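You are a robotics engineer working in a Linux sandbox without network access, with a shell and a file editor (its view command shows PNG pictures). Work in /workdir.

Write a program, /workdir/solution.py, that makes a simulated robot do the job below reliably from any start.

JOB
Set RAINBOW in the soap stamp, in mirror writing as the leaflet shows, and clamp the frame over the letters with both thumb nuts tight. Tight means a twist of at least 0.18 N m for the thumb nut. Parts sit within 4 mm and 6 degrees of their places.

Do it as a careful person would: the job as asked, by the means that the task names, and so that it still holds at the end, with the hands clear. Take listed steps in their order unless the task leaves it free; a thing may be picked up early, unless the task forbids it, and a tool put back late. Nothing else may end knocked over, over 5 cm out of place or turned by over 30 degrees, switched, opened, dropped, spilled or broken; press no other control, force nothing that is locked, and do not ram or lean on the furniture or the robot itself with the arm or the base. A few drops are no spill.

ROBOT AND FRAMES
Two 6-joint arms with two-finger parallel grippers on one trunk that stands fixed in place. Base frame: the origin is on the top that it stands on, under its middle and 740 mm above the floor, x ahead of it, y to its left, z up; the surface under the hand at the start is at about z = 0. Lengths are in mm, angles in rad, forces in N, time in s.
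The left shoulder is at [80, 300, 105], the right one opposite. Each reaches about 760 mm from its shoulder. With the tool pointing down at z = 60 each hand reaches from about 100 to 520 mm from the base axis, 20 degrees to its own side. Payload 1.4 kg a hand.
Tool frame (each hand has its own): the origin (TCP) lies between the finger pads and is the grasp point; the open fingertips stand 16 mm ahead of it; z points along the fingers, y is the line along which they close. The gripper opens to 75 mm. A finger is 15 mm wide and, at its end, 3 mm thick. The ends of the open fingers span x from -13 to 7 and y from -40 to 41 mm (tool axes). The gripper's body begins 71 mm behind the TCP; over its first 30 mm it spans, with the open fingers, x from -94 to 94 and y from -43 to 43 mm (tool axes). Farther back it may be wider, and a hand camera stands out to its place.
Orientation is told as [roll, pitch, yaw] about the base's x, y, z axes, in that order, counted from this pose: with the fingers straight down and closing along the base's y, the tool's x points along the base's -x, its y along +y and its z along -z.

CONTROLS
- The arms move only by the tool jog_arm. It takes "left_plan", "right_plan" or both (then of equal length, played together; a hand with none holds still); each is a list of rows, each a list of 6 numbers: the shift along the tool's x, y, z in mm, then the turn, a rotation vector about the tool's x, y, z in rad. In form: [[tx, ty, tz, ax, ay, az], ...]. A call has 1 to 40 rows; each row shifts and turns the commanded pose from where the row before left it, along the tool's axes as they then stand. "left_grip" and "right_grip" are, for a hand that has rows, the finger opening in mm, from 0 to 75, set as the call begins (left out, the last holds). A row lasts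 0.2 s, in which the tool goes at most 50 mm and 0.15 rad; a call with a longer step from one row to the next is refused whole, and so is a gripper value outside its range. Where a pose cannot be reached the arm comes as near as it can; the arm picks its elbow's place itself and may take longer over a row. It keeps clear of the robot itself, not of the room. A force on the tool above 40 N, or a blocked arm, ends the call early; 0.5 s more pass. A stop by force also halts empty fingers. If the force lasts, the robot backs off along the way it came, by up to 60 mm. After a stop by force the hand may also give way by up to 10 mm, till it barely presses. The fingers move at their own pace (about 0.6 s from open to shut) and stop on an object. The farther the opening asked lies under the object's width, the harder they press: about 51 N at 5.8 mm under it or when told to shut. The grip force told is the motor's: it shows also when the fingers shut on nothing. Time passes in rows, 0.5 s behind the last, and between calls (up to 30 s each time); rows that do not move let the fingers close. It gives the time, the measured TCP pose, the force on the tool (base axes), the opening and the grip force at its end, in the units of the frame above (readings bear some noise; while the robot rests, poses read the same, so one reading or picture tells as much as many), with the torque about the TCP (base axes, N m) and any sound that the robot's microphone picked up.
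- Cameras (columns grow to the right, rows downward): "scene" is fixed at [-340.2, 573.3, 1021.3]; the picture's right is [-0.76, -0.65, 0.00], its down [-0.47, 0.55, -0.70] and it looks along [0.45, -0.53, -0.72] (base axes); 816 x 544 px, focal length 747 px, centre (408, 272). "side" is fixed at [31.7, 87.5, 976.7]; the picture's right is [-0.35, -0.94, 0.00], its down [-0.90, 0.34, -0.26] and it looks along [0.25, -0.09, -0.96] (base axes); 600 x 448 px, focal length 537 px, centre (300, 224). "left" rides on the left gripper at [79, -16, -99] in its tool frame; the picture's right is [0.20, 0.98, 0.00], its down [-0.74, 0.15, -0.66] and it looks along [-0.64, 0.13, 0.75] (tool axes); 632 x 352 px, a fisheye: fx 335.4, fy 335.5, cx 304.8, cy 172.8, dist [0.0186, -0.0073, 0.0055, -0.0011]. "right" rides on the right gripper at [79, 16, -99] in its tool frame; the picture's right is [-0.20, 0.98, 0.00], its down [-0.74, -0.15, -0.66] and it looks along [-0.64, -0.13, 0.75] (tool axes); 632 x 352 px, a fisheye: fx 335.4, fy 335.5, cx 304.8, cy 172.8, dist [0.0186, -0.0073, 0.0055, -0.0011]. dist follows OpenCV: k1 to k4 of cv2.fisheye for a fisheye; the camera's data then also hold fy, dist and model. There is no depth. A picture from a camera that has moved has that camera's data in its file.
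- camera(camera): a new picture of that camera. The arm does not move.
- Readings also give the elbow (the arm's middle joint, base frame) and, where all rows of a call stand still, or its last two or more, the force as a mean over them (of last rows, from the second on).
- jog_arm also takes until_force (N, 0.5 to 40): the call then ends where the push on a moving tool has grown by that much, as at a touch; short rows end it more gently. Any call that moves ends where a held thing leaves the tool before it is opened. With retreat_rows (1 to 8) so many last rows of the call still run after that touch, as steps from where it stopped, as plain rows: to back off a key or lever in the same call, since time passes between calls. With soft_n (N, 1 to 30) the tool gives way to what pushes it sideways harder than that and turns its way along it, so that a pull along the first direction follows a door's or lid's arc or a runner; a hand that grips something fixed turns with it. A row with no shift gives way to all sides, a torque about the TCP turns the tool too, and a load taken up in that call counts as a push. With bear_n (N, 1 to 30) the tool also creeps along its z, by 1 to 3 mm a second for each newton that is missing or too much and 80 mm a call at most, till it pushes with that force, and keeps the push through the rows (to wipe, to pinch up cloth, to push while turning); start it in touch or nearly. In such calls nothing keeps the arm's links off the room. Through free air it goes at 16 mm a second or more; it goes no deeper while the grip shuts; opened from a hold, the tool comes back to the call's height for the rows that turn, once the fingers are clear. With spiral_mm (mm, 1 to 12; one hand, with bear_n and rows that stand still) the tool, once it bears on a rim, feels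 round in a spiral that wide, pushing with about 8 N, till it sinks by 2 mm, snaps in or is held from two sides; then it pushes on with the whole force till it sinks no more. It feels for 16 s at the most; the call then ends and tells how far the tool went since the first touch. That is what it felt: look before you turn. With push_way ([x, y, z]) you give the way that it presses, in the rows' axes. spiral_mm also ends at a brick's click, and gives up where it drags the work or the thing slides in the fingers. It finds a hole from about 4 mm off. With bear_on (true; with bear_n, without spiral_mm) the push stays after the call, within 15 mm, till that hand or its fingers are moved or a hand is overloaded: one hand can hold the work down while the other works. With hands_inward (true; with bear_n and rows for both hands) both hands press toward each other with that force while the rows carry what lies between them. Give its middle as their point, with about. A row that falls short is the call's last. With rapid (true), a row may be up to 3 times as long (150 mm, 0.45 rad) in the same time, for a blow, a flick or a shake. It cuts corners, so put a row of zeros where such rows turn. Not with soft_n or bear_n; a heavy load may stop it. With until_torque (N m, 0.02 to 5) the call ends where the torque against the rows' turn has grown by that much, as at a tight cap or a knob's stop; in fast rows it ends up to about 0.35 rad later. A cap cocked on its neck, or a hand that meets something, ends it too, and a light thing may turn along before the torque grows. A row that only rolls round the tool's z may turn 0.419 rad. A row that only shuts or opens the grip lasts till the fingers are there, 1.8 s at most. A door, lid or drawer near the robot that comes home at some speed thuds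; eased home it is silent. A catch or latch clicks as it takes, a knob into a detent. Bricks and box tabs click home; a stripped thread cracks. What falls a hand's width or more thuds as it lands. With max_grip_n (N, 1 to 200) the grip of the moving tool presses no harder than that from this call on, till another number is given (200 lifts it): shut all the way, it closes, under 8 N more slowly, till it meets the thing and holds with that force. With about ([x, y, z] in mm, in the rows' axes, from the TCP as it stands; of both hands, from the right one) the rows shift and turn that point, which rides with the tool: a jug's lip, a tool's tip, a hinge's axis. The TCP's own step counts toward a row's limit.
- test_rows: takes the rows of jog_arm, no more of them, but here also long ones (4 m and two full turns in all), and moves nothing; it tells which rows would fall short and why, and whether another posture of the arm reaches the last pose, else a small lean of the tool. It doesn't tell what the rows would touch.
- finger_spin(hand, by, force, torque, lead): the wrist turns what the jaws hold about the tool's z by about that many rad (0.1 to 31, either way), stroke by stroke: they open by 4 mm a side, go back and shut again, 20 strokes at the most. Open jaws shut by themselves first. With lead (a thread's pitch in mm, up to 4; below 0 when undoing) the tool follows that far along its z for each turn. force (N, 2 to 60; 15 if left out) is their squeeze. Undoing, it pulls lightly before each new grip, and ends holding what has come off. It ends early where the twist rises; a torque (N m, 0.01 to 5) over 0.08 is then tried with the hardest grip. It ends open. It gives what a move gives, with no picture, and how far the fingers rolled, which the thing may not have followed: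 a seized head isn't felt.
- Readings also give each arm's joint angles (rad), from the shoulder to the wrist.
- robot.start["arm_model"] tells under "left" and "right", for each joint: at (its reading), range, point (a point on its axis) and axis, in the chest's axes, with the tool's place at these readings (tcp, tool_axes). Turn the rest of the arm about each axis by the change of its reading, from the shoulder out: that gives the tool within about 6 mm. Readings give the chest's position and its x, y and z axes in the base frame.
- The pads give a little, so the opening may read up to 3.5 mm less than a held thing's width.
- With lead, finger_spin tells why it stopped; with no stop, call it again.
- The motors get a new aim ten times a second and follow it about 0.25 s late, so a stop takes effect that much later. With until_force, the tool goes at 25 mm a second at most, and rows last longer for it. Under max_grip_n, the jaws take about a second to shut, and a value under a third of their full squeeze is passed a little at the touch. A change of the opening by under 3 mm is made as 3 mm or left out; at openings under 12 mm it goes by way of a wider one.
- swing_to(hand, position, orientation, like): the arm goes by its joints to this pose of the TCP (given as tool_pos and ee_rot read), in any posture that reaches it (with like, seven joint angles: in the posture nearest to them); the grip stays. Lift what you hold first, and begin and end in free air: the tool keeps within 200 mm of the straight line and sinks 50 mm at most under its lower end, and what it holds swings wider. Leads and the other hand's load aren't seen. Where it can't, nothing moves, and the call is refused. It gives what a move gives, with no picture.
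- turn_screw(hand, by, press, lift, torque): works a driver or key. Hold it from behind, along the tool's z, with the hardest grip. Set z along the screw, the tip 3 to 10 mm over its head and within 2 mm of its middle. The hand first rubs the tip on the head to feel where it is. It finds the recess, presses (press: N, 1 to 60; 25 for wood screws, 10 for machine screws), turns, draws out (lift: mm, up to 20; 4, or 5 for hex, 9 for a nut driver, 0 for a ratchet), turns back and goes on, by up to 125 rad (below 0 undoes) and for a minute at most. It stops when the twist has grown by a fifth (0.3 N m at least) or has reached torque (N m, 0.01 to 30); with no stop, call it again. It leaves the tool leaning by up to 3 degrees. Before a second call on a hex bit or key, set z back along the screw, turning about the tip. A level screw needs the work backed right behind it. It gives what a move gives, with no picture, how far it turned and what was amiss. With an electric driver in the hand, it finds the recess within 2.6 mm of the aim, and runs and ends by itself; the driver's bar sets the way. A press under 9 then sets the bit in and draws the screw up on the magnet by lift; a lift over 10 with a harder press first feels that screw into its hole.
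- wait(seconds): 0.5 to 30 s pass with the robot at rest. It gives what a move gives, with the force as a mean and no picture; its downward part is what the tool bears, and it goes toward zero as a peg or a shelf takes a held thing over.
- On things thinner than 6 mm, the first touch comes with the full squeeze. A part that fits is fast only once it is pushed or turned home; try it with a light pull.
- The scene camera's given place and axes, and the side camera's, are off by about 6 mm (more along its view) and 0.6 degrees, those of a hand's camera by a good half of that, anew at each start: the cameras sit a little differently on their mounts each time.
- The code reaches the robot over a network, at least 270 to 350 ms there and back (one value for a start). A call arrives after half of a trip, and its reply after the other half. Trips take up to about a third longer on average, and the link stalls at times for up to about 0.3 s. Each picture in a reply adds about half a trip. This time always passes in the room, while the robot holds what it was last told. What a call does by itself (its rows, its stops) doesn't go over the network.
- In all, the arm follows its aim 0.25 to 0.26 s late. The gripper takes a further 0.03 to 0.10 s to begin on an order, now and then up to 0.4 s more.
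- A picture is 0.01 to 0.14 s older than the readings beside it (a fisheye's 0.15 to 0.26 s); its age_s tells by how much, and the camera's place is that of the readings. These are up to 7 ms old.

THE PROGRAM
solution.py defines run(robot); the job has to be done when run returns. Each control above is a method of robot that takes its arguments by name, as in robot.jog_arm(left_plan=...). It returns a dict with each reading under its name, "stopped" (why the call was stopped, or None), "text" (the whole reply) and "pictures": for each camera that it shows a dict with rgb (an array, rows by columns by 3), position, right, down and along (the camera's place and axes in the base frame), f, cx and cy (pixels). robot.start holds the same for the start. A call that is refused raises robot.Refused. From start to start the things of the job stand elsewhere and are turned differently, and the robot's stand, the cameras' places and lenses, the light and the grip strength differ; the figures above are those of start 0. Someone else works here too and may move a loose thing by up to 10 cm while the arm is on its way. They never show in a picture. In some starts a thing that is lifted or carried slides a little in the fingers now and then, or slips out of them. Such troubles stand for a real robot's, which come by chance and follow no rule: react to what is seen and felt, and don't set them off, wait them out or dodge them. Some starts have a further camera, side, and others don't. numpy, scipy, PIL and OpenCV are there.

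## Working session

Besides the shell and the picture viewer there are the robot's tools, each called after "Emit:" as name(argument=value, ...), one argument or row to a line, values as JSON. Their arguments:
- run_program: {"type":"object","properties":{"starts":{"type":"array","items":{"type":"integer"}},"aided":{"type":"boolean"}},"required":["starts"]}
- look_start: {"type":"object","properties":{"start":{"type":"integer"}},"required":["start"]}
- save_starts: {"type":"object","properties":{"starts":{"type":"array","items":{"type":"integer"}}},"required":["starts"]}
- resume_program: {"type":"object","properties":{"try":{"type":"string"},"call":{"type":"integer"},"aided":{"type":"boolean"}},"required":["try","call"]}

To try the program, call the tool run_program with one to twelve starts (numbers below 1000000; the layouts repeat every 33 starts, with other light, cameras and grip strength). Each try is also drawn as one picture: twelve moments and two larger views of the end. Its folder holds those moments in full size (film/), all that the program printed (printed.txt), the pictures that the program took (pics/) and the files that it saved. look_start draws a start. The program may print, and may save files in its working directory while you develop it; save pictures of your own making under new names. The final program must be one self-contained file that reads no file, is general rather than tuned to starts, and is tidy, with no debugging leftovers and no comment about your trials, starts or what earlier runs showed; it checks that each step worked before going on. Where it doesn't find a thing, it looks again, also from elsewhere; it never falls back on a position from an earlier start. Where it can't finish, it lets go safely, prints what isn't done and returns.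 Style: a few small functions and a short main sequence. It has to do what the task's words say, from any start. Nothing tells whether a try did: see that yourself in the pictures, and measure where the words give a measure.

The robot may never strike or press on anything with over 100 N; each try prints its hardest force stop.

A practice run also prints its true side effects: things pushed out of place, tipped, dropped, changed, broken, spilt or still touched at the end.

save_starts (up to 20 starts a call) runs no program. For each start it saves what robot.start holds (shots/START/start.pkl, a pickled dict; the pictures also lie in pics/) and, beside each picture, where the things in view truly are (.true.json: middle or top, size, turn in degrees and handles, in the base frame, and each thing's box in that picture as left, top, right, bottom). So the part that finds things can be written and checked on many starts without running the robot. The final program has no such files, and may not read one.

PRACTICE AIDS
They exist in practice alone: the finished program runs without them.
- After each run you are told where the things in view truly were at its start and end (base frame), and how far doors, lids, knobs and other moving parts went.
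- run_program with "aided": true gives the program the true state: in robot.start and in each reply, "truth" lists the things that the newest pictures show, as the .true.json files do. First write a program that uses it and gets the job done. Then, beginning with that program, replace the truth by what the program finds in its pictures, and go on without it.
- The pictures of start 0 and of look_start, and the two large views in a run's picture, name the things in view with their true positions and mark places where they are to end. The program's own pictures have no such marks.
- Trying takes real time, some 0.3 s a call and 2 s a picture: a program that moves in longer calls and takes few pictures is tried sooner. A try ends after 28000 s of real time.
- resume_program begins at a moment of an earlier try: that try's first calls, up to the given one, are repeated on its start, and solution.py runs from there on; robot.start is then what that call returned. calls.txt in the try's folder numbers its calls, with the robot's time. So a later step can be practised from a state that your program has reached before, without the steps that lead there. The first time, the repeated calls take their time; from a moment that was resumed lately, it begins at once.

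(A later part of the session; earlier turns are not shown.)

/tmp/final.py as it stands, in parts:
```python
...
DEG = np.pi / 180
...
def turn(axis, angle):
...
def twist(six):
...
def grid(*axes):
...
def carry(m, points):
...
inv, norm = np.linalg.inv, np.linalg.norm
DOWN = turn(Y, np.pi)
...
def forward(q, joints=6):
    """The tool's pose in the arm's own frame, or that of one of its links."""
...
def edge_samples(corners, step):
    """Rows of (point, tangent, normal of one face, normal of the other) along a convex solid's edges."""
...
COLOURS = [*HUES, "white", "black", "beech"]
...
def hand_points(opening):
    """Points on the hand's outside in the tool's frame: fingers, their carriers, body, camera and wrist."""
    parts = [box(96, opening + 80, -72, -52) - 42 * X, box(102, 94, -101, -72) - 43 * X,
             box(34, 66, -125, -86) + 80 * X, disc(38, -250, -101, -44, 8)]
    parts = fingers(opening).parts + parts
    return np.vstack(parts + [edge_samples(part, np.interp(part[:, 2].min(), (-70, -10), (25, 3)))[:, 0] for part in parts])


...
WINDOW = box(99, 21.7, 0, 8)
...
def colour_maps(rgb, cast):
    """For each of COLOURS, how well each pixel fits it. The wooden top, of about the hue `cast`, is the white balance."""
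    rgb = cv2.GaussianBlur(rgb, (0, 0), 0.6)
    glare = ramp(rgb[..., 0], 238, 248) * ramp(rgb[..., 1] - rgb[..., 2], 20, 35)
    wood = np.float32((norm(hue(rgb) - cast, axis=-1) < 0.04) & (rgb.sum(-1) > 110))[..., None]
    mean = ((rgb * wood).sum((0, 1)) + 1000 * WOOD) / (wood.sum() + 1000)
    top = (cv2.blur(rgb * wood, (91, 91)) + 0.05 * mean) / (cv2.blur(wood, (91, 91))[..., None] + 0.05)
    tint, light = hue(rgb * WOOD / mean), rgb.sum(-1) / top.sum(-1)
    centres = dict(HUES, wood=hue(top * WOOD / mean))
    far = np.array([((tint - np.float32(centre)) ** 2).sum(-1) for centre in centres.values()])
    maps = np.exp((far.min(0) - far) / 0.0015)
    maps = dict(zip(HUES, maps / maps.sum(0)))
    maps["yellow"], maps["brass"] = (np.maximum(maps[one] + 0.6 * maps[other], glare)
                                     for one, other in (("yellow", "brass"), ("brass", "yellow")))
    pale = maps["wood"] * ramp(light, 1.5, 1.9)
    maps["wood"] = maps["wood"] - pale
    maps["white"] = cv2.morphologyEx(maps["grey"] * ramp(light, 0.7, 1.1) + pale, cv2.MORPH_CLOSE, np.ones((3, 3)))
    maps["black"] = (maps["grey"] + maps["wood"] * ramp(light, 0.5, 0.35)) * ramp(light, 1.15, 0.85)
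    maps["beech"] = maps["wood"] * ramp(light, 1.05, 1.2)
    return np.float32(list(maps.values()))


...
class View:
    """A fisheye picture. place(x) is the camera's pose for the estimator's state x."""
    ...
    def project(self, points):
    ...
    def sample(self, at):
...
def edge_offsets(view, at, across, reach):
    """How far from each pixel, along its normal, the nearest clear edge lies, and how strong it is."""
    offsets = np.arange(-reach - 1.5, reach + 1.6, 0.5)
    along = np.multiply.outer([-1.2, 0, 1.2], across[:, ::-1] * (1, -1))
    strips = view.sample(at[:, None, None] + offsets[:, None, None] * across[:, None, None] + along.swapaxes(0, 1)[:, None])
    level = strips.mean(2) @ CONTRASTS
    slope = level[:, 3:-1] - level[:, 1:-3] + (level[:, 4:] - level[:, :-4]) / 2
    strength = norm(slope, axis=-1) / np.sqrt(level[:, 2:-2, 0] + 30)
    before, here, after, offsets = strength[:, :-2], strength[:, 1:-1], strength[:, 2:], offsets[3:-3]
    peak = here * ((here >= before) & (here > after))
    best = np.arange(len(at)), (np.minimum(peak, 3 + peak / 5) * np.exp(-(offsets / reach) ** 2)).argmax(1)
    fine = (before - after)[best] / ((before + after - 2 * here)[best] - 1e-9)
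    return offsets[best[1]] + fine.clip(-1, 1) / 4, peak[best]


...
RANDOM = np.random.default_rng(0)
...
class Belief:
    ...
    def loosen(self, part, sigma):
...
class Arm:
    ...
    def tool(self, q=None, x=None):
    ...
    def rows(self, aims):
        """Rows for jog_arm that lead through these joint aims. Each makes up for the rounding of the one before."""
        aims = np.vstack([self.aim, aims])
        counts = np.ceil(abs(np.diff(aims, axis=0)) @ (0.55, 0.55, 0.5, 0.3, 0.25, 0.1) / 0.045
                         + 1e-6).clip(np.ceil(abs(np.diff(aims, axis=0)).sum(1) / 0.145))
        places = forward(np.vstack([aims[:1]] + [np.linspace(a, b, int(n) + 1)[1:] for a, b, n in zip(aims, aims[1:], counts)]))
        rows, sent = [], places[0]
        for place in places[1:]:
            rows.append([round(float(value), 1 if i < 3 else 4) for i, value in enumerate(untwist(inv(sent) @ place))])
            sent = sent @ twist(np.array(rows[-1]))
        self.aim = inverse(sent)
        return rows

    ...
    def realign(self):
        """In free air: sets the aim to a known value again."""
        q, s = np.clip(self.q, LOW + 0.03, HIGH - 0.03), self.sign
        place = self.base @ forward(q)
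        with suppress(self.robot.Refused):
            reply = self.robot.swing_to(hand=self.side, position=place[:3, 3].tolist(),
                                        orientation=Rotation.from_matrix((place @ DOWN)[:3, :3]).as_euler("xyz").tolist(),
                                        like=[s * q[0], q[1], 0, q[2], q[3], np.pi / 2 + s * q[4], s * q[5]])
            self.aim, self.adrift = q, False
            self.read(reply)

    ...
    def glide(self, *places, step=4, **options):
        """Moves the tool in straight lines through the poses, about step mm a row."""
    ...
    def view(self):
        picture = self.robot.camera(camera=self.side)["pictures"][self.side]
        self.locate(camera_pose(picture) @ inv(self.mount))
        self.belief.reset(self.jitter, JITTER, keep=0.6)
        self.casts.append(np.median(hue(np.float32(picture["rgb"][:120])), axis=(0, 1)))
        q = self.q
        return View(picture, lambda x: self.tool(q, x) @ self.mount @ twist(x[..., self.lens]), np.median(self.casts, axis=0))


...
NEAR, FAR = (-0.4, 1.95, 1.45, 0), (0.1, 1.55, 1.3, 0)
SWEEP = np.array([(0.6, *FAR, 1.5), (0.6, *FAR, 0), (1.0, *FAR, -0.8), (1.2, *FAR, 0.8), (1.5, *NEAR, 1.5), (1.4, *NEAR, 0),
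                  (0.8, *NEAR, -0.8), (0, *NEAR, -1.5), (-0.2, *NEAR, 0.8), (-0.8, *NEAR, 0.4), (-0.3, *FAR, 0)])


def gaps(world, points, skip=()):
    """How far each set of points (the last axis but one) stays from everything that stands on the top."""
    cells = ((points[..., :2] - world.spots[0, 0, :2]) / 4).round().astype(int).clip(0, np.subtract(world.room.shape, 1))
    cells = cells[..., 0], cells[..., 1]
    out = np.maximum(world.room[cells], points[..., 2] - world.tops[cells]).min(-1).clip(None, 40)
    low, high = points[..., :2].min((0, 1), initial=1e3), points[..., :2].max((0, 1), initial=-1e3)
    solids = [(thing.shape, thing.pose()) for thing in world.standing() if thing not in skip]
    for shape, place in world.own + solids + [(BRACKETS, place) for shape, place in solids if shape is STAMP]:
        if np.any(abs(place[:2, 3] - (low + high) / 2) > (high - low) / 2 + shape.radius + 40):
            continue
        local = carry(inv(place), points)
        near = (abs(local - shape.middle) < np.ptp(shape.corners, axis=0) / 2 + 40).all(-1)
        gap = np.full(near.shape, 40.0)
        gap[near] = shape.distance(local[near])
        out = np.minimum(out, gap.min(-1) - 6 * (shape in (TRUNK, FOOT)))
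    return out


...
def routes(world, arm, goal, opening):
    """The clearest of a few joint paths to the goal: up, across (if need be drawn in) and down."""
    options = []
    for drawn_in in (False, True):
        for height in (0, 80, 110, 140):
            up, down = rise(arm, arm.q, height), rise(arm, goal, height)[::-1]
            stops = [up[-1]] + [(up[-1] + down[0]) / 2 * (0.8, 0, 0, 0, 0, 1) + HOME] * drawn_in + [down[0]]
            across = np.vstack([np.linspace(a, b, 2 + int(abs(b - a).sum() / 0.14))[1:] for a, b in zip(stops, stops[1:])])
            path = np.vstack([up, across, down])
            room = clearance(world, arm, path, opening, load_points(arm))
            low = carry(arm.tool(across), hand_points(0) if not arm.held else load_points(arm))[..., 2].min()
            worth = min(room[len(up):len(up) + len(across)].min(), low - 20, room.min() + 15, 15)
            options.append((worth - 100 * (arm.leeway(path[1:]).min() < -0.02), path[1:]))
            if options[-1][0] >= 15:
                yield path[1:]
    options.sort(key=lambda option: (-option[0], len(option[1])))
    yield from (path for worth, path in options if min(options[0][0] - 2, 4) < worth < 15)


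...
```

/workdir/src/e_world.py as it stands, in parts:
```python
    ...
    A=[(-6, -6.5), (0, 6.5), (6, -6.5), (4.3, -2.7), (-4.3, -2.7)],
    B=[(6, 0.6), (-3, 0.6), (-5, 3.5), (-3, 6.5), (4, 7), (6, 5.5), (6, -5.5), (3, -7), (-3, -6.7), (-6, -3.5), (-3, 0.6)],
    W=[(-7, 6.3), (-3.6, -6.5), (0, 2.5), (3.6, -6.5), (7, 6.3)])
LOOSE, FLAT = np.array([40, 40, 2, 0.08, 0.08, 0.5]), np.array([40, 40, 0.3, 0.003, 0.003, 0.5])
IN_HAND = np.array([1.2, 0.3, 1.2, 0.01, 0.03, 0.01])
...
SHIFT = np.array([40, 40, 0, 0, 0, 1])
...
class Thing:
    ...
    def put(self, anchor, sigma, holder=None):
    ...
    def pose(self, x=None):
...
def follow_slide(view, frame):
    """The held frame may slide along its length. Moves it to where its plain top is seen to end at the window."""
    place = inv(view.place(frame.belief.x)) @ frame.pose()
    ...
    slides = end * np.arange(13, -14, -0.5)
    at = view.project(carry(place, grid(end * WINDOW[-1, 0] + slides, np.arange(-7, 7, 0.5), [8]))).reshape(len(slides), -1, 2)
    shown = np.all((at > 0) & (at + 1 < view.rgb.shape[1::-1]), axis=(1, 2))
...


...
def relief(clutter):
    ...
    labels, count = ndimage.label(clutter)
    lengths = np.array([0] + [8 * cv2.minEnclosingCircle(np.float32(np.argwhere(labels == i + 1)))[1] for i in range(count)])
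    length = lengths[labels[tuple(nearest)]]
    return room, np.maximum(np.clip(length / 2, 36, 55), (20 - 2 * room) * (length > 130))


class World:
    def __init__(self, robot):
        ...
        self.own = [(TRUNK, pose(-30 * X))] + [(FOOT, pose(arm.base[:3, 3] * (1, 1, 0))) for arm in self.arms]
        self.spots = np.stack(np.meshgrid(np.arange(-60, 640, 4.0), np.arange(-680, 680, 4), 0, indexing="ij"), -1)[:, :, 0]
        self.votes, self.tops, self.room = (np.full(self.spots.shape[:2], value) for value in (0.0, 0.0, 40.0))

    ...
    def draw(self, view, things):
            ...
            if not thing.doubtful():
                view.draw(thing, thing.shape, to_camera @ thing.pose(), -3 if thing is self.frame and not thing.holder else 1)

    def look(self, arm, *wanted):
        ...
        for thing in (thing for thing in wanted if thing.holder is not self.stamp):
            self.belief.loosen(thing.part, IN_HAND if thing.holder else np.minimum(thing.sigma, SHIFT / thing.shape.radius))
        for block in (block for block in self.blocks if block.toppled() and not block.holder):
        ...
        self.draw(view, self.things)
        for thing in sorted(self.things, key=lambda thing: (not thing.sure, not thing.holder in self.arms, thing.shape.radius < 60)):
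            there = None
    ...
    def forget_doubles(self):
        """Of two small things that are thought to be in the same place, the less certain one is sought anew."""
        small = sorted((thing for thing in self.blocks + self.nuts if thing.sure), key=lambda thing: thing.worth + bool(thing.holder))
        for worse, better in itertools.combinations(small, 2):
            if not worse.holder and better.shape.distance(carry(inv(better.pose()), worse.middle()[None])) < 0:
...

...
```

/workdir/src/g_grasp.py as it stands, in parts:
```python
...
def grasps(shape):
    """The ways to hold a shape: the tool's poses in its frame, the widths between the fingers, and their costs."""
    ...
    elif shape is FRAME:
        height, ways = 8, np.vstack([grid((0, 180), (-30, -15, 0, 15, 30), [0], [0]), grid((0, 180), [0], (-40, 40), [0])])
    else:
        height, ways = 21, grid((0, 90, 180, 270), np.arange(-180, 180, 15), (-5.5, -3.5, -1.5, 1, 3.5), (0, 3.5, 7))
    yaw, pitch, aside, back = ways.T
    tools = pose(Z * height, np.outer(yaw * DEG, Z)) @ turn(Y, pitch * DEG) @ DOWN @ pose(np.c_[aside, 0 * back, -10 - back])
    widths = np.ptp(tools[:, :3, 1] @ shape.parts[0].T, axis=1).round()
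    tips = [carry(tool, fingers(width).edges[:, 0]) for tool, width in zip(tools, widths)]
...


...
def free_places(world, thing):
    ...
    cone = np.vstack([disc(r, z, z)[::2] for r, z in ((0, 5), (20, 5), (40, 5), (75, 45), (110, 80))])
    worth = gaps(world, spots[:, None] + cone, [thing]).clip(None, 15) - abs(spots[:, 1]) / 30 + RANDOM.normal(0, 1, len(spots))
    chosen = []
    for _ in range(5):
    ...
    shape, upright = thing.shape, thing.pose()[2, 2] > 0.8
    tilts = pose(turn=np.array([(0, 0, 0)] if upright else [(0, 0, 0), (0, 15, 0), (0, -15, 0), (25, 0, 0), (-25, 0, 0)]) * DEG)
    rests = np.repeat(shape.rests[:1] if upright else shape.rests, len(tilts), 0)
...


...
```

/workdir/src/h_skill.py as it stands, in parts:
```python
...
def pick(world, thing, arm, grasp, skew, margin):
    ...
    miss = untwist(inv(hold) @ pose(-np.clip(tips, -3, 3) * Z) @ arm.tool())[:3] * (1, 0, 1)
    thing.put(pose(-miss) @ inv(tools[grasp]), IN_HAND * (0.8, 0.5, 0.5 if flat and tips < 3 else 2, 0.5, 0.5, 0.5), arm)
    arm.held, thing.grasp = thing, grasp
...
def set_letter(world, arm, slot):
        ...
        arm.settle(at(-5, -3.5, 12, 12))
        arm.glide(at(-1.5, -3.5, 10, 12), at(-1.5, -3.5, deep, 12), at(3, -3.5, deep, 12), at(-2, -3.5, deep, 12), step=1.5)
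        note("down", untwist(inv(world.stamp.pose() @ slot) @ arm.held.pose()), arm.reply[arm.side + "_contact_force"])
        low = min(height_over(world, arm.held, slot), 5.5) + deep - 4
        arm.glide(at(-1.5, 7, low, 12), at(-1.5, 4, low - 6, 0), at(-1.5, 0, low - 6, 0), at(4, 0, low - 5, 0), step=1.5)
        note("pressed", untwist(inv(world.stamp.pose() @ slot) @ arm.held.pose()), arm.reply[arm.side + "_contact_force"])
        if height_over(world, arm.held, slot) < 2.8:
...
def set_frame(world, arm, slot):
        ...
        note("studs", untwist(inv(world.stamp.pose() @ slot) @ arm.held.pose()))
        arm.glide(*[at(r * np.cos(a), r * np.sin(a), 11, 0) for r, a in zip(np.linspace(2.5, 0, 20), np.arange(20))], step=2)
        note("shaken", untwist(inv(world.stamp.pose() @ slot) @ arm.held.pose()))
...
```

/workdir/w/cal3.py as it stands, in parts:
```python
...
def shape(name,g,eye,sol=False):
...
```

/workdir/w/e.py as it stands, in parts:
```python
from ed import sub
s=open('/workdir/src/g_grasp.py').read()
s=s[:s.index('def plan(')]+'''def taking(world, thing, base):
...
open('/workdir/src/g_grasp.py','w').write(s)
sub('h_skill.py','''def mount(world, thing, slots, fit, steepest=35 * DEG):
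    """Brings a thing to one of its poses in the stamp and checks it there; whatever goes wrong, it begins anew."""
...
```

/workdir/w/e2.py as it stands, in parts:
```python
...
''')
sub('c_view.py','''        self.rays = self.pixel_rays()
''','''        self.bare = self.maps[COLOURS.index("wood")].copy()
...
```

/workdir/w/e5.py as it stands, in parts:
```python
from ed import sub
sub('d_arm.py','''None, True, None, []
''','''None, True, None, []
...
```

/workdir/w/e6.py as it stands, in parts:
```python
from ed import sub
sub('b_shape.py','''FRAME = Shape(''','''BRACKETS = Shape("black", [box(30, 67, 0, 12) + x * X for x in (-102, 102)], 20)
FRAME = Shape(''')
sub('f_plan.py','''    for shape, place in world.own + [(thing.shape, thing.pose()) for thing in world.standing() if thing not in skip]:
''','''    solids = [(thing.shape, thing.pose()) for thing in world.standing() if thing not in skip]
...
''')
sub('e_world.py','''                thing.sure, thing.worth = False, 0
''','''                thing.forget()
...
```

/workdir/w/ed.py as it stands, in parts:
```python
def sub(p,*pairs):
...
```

```bash
cd /workdir/w; cat > wrap.py <<'EOF'
from ed import sub
sub('b_shape.py',
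'''    return np.vstack(parts + [edge_samples(part, np.interp(part[:, 2].min(), (-70, -10), (25, 3)))[:, 0] for part in parts])''',
'''    return np.vstack(parts + [edge_samples(part, np.interp(part[:, 2].min(), (-70, -10), (25, 3)))[:, 0]
                              for part in parts])''')
sub('c_view.py',
'''"""For each of COLOURS, how well each pixel fits it. The wooden top, of about the hue `cast`, is the white balance."""''',
'''"""For each of COLOURS, how well each pixel fits it. The wooden top, of about the hue `cast`, sets the balance."""''',
'''    strips = view.sample(at[:, None, None] + offsets[:, None, None] * across[:, None, None] + along.swapaxes(0, 1)[:, None])''',
'''    strips = view.sample(at[:, None, None] + offsets[:, None, None] * across[:, None, None]
                         + along.swapaxes(0, 1)[:, None])''')
sub('d_arm.py',
'''        places = forward(np.vstack([aims[:1]] + [np.linspace(a, b, int(n) + 1)[1:] for a, b, n in zip(aims, aims[1:], counts)]))''',
'''        places = forward(np.vstack([aims[:1]] + [np.linspace(a, b, int(n) + 1)[1:]
                                                 for a, b, n in zip(aims, aims[1:], counts)]))''',
'''        place = self.base @ forward(q)
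        with suppress(self.robot.Refused):
            reply = self.robot.swing_to(hand=self.side, position=place[:3, 3].tolist(),
                                        orientation=Rotation.from_matrix((place @ DOWN)[:3, :3]).as_euler("xyz").tolist(),
''','''        place = self.base @ forward(q)
        angles = Rotation.from_matrix((place @ DOWN)[:3, :3]).as_euler("xyz")
        with suppress(self.robot.Refused):
            reply = self.robot.swing_to(hand=self.side, position=place[:3, 3].tolist(), orientation=angles.tolist(),
''',
'''        return View(picture, lambda x: self.tool(q, x) @ self.mount @ twist(x[..., self.lens]), np.median(self.casts, axis=0))''',
'''        return View(picture, lambda x: self.tool(q, x) @ self.mount @ twist(x[..., self.lens]),
                    np.median(self.casts, axis=0))''')
sub('e_world.py',
'''(6, -5.5), (3, -7), (-3, -6.7), (-6, -3.5), (-3, 0.6)],''','''(6, -5.5), (3, -7), (-3, -6.7),
       (-6, -3.5), (-3, 0.6)],''',
'''    at = view.project(carry(place, grid(end * WINDOW[-1, 0] + slides, np.arange(-7, 7, 0.5), [8]))).reshape(len(slides), -1, 2)''',
'''    lines = grid(end * WINDOW[-1, 0] + slides, np.arange(-7, 7, 0.5), [8])
    at = view.project(carry(place, lines)).reshape(len(slides), -1, 2)''',
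'''    lengths = np.array([0] + [8 * cv2.minEnclosingCircle(np.float32(np.argwhere(labels == i + 1)))[1] for i in range(count)])''',
'''    lengths = np.array([0] + [8 * cv2.minEnclosingCircle(np.float32(np.argwhere(labels == i + 1)))[1]
                              for i in range(count)])''',
'''        self.spots = np.stack(np.meshgrid(np.arange(-60, 640, 4.0), np.arange(-680, 680, 4), 0, indexing="ij"), -1)[:, :, 0]''',
'''        xs, ys = np.arange(-60, 640, 4), np.arange(-680, 680, 4)
        self.spots = grid(xs, ys, [0]).reshape(len(xs), len(ys), 3)''',
'''                view.draw(thing, thing.shape, to_camera @ thing.pose(), -3 if thing is self.frame and not thing.holder else 1)''',
'''                margin = -3 if thing is self.frame and not thing.holder else 1
                view.draw(thing, thing.shape, to_camera @ thing.pose(), margin)''',
'''            self.belief.loosen(thing.part, IN_HAND if thing.holder else np.minimum(thing.sigma, SHIFT / thing.shape.radius))''',
'''            loose = np.minimum(thing.sigma, SHIFT / thing.shape.radius)
            self.belief.loosen(thing.part, IN_HAND if thing.holder else loose)''',
'''        for thing in sorted(self.things, key=lambda thing: (not thing.sure, not thing.holder in self.arms, thing.shape.radius < 60)):''',
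'''        order = lambda thing: (not thing.sure, thing.holder not in self.arms, thing.shape.radius < 60)
        for thing in sorted(self.things, key=order):''',
'''        small = sorted((thing for thing in self.blocks + self.nuts if thing.sure), key=lambda thing: thing.worth + bool(thing.holder))''',
'''        small = sorted((thing for thing in self.blocks + self.nuts if thing.sure),
                       key=lambda thing: thing.worth + bool(thing.holder))''')
sub('f_plan.py',
'''SWEEP = np.array([(0.6, *FAR, 1.5), (0.6, *FAR, 0), (1.0, *FAR, -0.8), (1.2, *FAR, 0.8), (1.5, *NEAR, 1.5), (1.4, *NEAR, 0),
                  (0.8, *NEAR, -0.8), (0, *NEAR, -1.5), (-0.2, *NEAR, 0.8), (-0.8, *NEAR, 0.4), (-0.3, *FAR, 0)])''',
'''SWEEP = np.array([(0.6, *FAR, 1.5), (0.6, *FAR, 0), (1.0, *FAR, -0.8), (1.2, *FAR, 0.8),
                  (1.5, *NEAR, 1.5), (1.4, *NEAR, 0), (0.8, *NEAR, -0.8), (0, *NEAR, -1.5),
                  (-0.2, *NEAR, 0.8), (-0.8, *NEAR, 0.4), (-0.3, *FAR, 0)])''',
'''    cells = ((points[..., :2] - world.spots[0, 0, :2]) / 4).round().astype(int).clip(0, np.subtract(world.room.shape, 1))
    cells = cells[..., 0], cells[..., 1]''',
'''    cells = ((points[..., :2] - world.spots[0, 0, :2]) / 4).round().astype(int)
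    cells = tuple(cells[..., i].clip(0, size - 1) for i, size in enumerate(world.room.shape))''',
'''            across = np.vstack([np.linspace(a, b, 2 + int(abs(b - a).sum() / 0.14))[1:] for a, b in zip(stops, stops[1:])])''',
'''            across = np.vstack([np.linspace(a, b, 2 + int(abs(b - a).sum() / 0.14))[1:]
                                for a, b in zip(stops, stops[1:])])''')
sub('g_grasp.py',
'''        height, ways = 8, np.vstack([grid((0, 180), (-30, -15, 0, 15, 30), [0], [0]), grid((0, 180), [0], (-40, 40), [0])])''',
'''        height, ways = 8, np.vstack([grid((0, 180), (-30, -15, 0, 15, 30), [0], [0]),
                                     grid((0, 180), [0], (-40, 40), [0])])''',
'''    tools = pose(Z * height, np.outer(yaw * DEG, Z)) @ turn(Y, pitch * DEG) @ DOWN @ pose(np.c_[aside, 0 * back, -10 - back])''',
'''    tools = pose(Z * height, np.outer(yaw * DEG, Z)) @ turn(Y, pitch * DEG) @ DOWN
    tools = tools @ pose(np.c_[aside, 0 * back, -10 - back])''',
'''    worth = gaps(world, spots[:, None] + cone, [thing]).clip(None, 15) - abs(spots[:, 1]) / 30 + RANDOM.normal(0, 1, len(spots))''',
'''    worth = gaps(world, spots[:, None] + cone, [thing]).clip(None, 15) - abs(spots[:, 1]) / 30
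    worth += RANDOM.normal(0, 1, len(spots))''',
'''    tilts = pose(turn=np.array([(0, 0, 0)] if upright else [(0, 0, 0), (0, 15, 0), (0, -15, 0), (25, 0, 0), (-25, 0, 0)]) * DEG)''',
'''    leans = [(0, 0, 0)] if upright else [(0, 0, 0), (0, 15, 0), (0, -15, 0), (25, 0, 0), (-25, 0, 0)]
    tilts = pose(turn=np.array(leans) * DEG)''')
sub('h_skill.py',
'''    thing.put(pose(-miss) @ inv(tools[grasp]), IN_HAND * (0.8, 0.5, 0.5 if flat and tips < 3 else 2, 0.5, 0.5, 0.5), arm)''',
'''    sigma = IN_HAND * (0.8, 0.5, 0.5 if flat and tips < 3 else 2, 0.5, 0.5, 0.5)
    thing.put(pose(-miss) @ inv(tools[grasp]), sigma, arm)''',
'''        arm.glide(at(-1.5, -3.5, 10, 12), at(-1.5, -3.5, deep, 12), at(3, -3.5, deep, 12), at(-2, -3.5, deep, 12), step=1.5)''',
'''        arm.glide(at(-1.5, -3.5, 10, 12), *[at(along, -3.5, deep, 12) for along in (-1.5, 3, -2)], step=1.5)''',
'''        arm.glide(at(-1.5, 7, low, 12), at(-1.5, 4, low - 6, 0), at(-1.5, 0, low - 6, 0), at(4, 0, low - 5, 0), step=1.5)''',
'''        arm.glide(at(-1.5, 7, low, 12), at(-1.5, 4, low - 6, 0), at(-1.5, 0, low - 6, 0), at(4, 0, low - 5, 0),
                  step=1.5)''',
'''        arm.glide(*[at(r * np.cos(a), r * np.sin(a), 11, 0) for r, a in zip(np.linspace(2.5, 0, 20), np.arange(20))], step=2)''',
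'''        arm.glide(*[at(r * np.cos(a), r * np.sin(a), 11, 0) for a, r in enumerate(np.linspace(2.5, 0, 20))], step=2)''')
EOF
python wrap.py && python final.py && cd .. && awk 'length>120' solution.py; python -c "
import importlib.util,sys
s=importlib.util.spec_from_file_location('s','solution.py');m=importlib.util.module_from_spec(s);s.loader.exec_module(m)
import numpy as np
a=np.stack(np.meshgrid(np.arange(-60, 640, 4.0), np.arange(-680, 680, 4), 0, indexing='ij'), -1)[:, :, 0]
xs, ys = np.arange(-60, 640, 4), np.arange(-680, 680, 4)
print(np.array_equal(a,m.grid(xs,ys,[0]).reshape(len(xs),len(ys),3)), len(m.grasps(m.NUT)[0]))"; python -m pyflakes solution.py 2>&1 | head
```

```text
1641 lines
True 324
python3.13: No module named pyflakes
```

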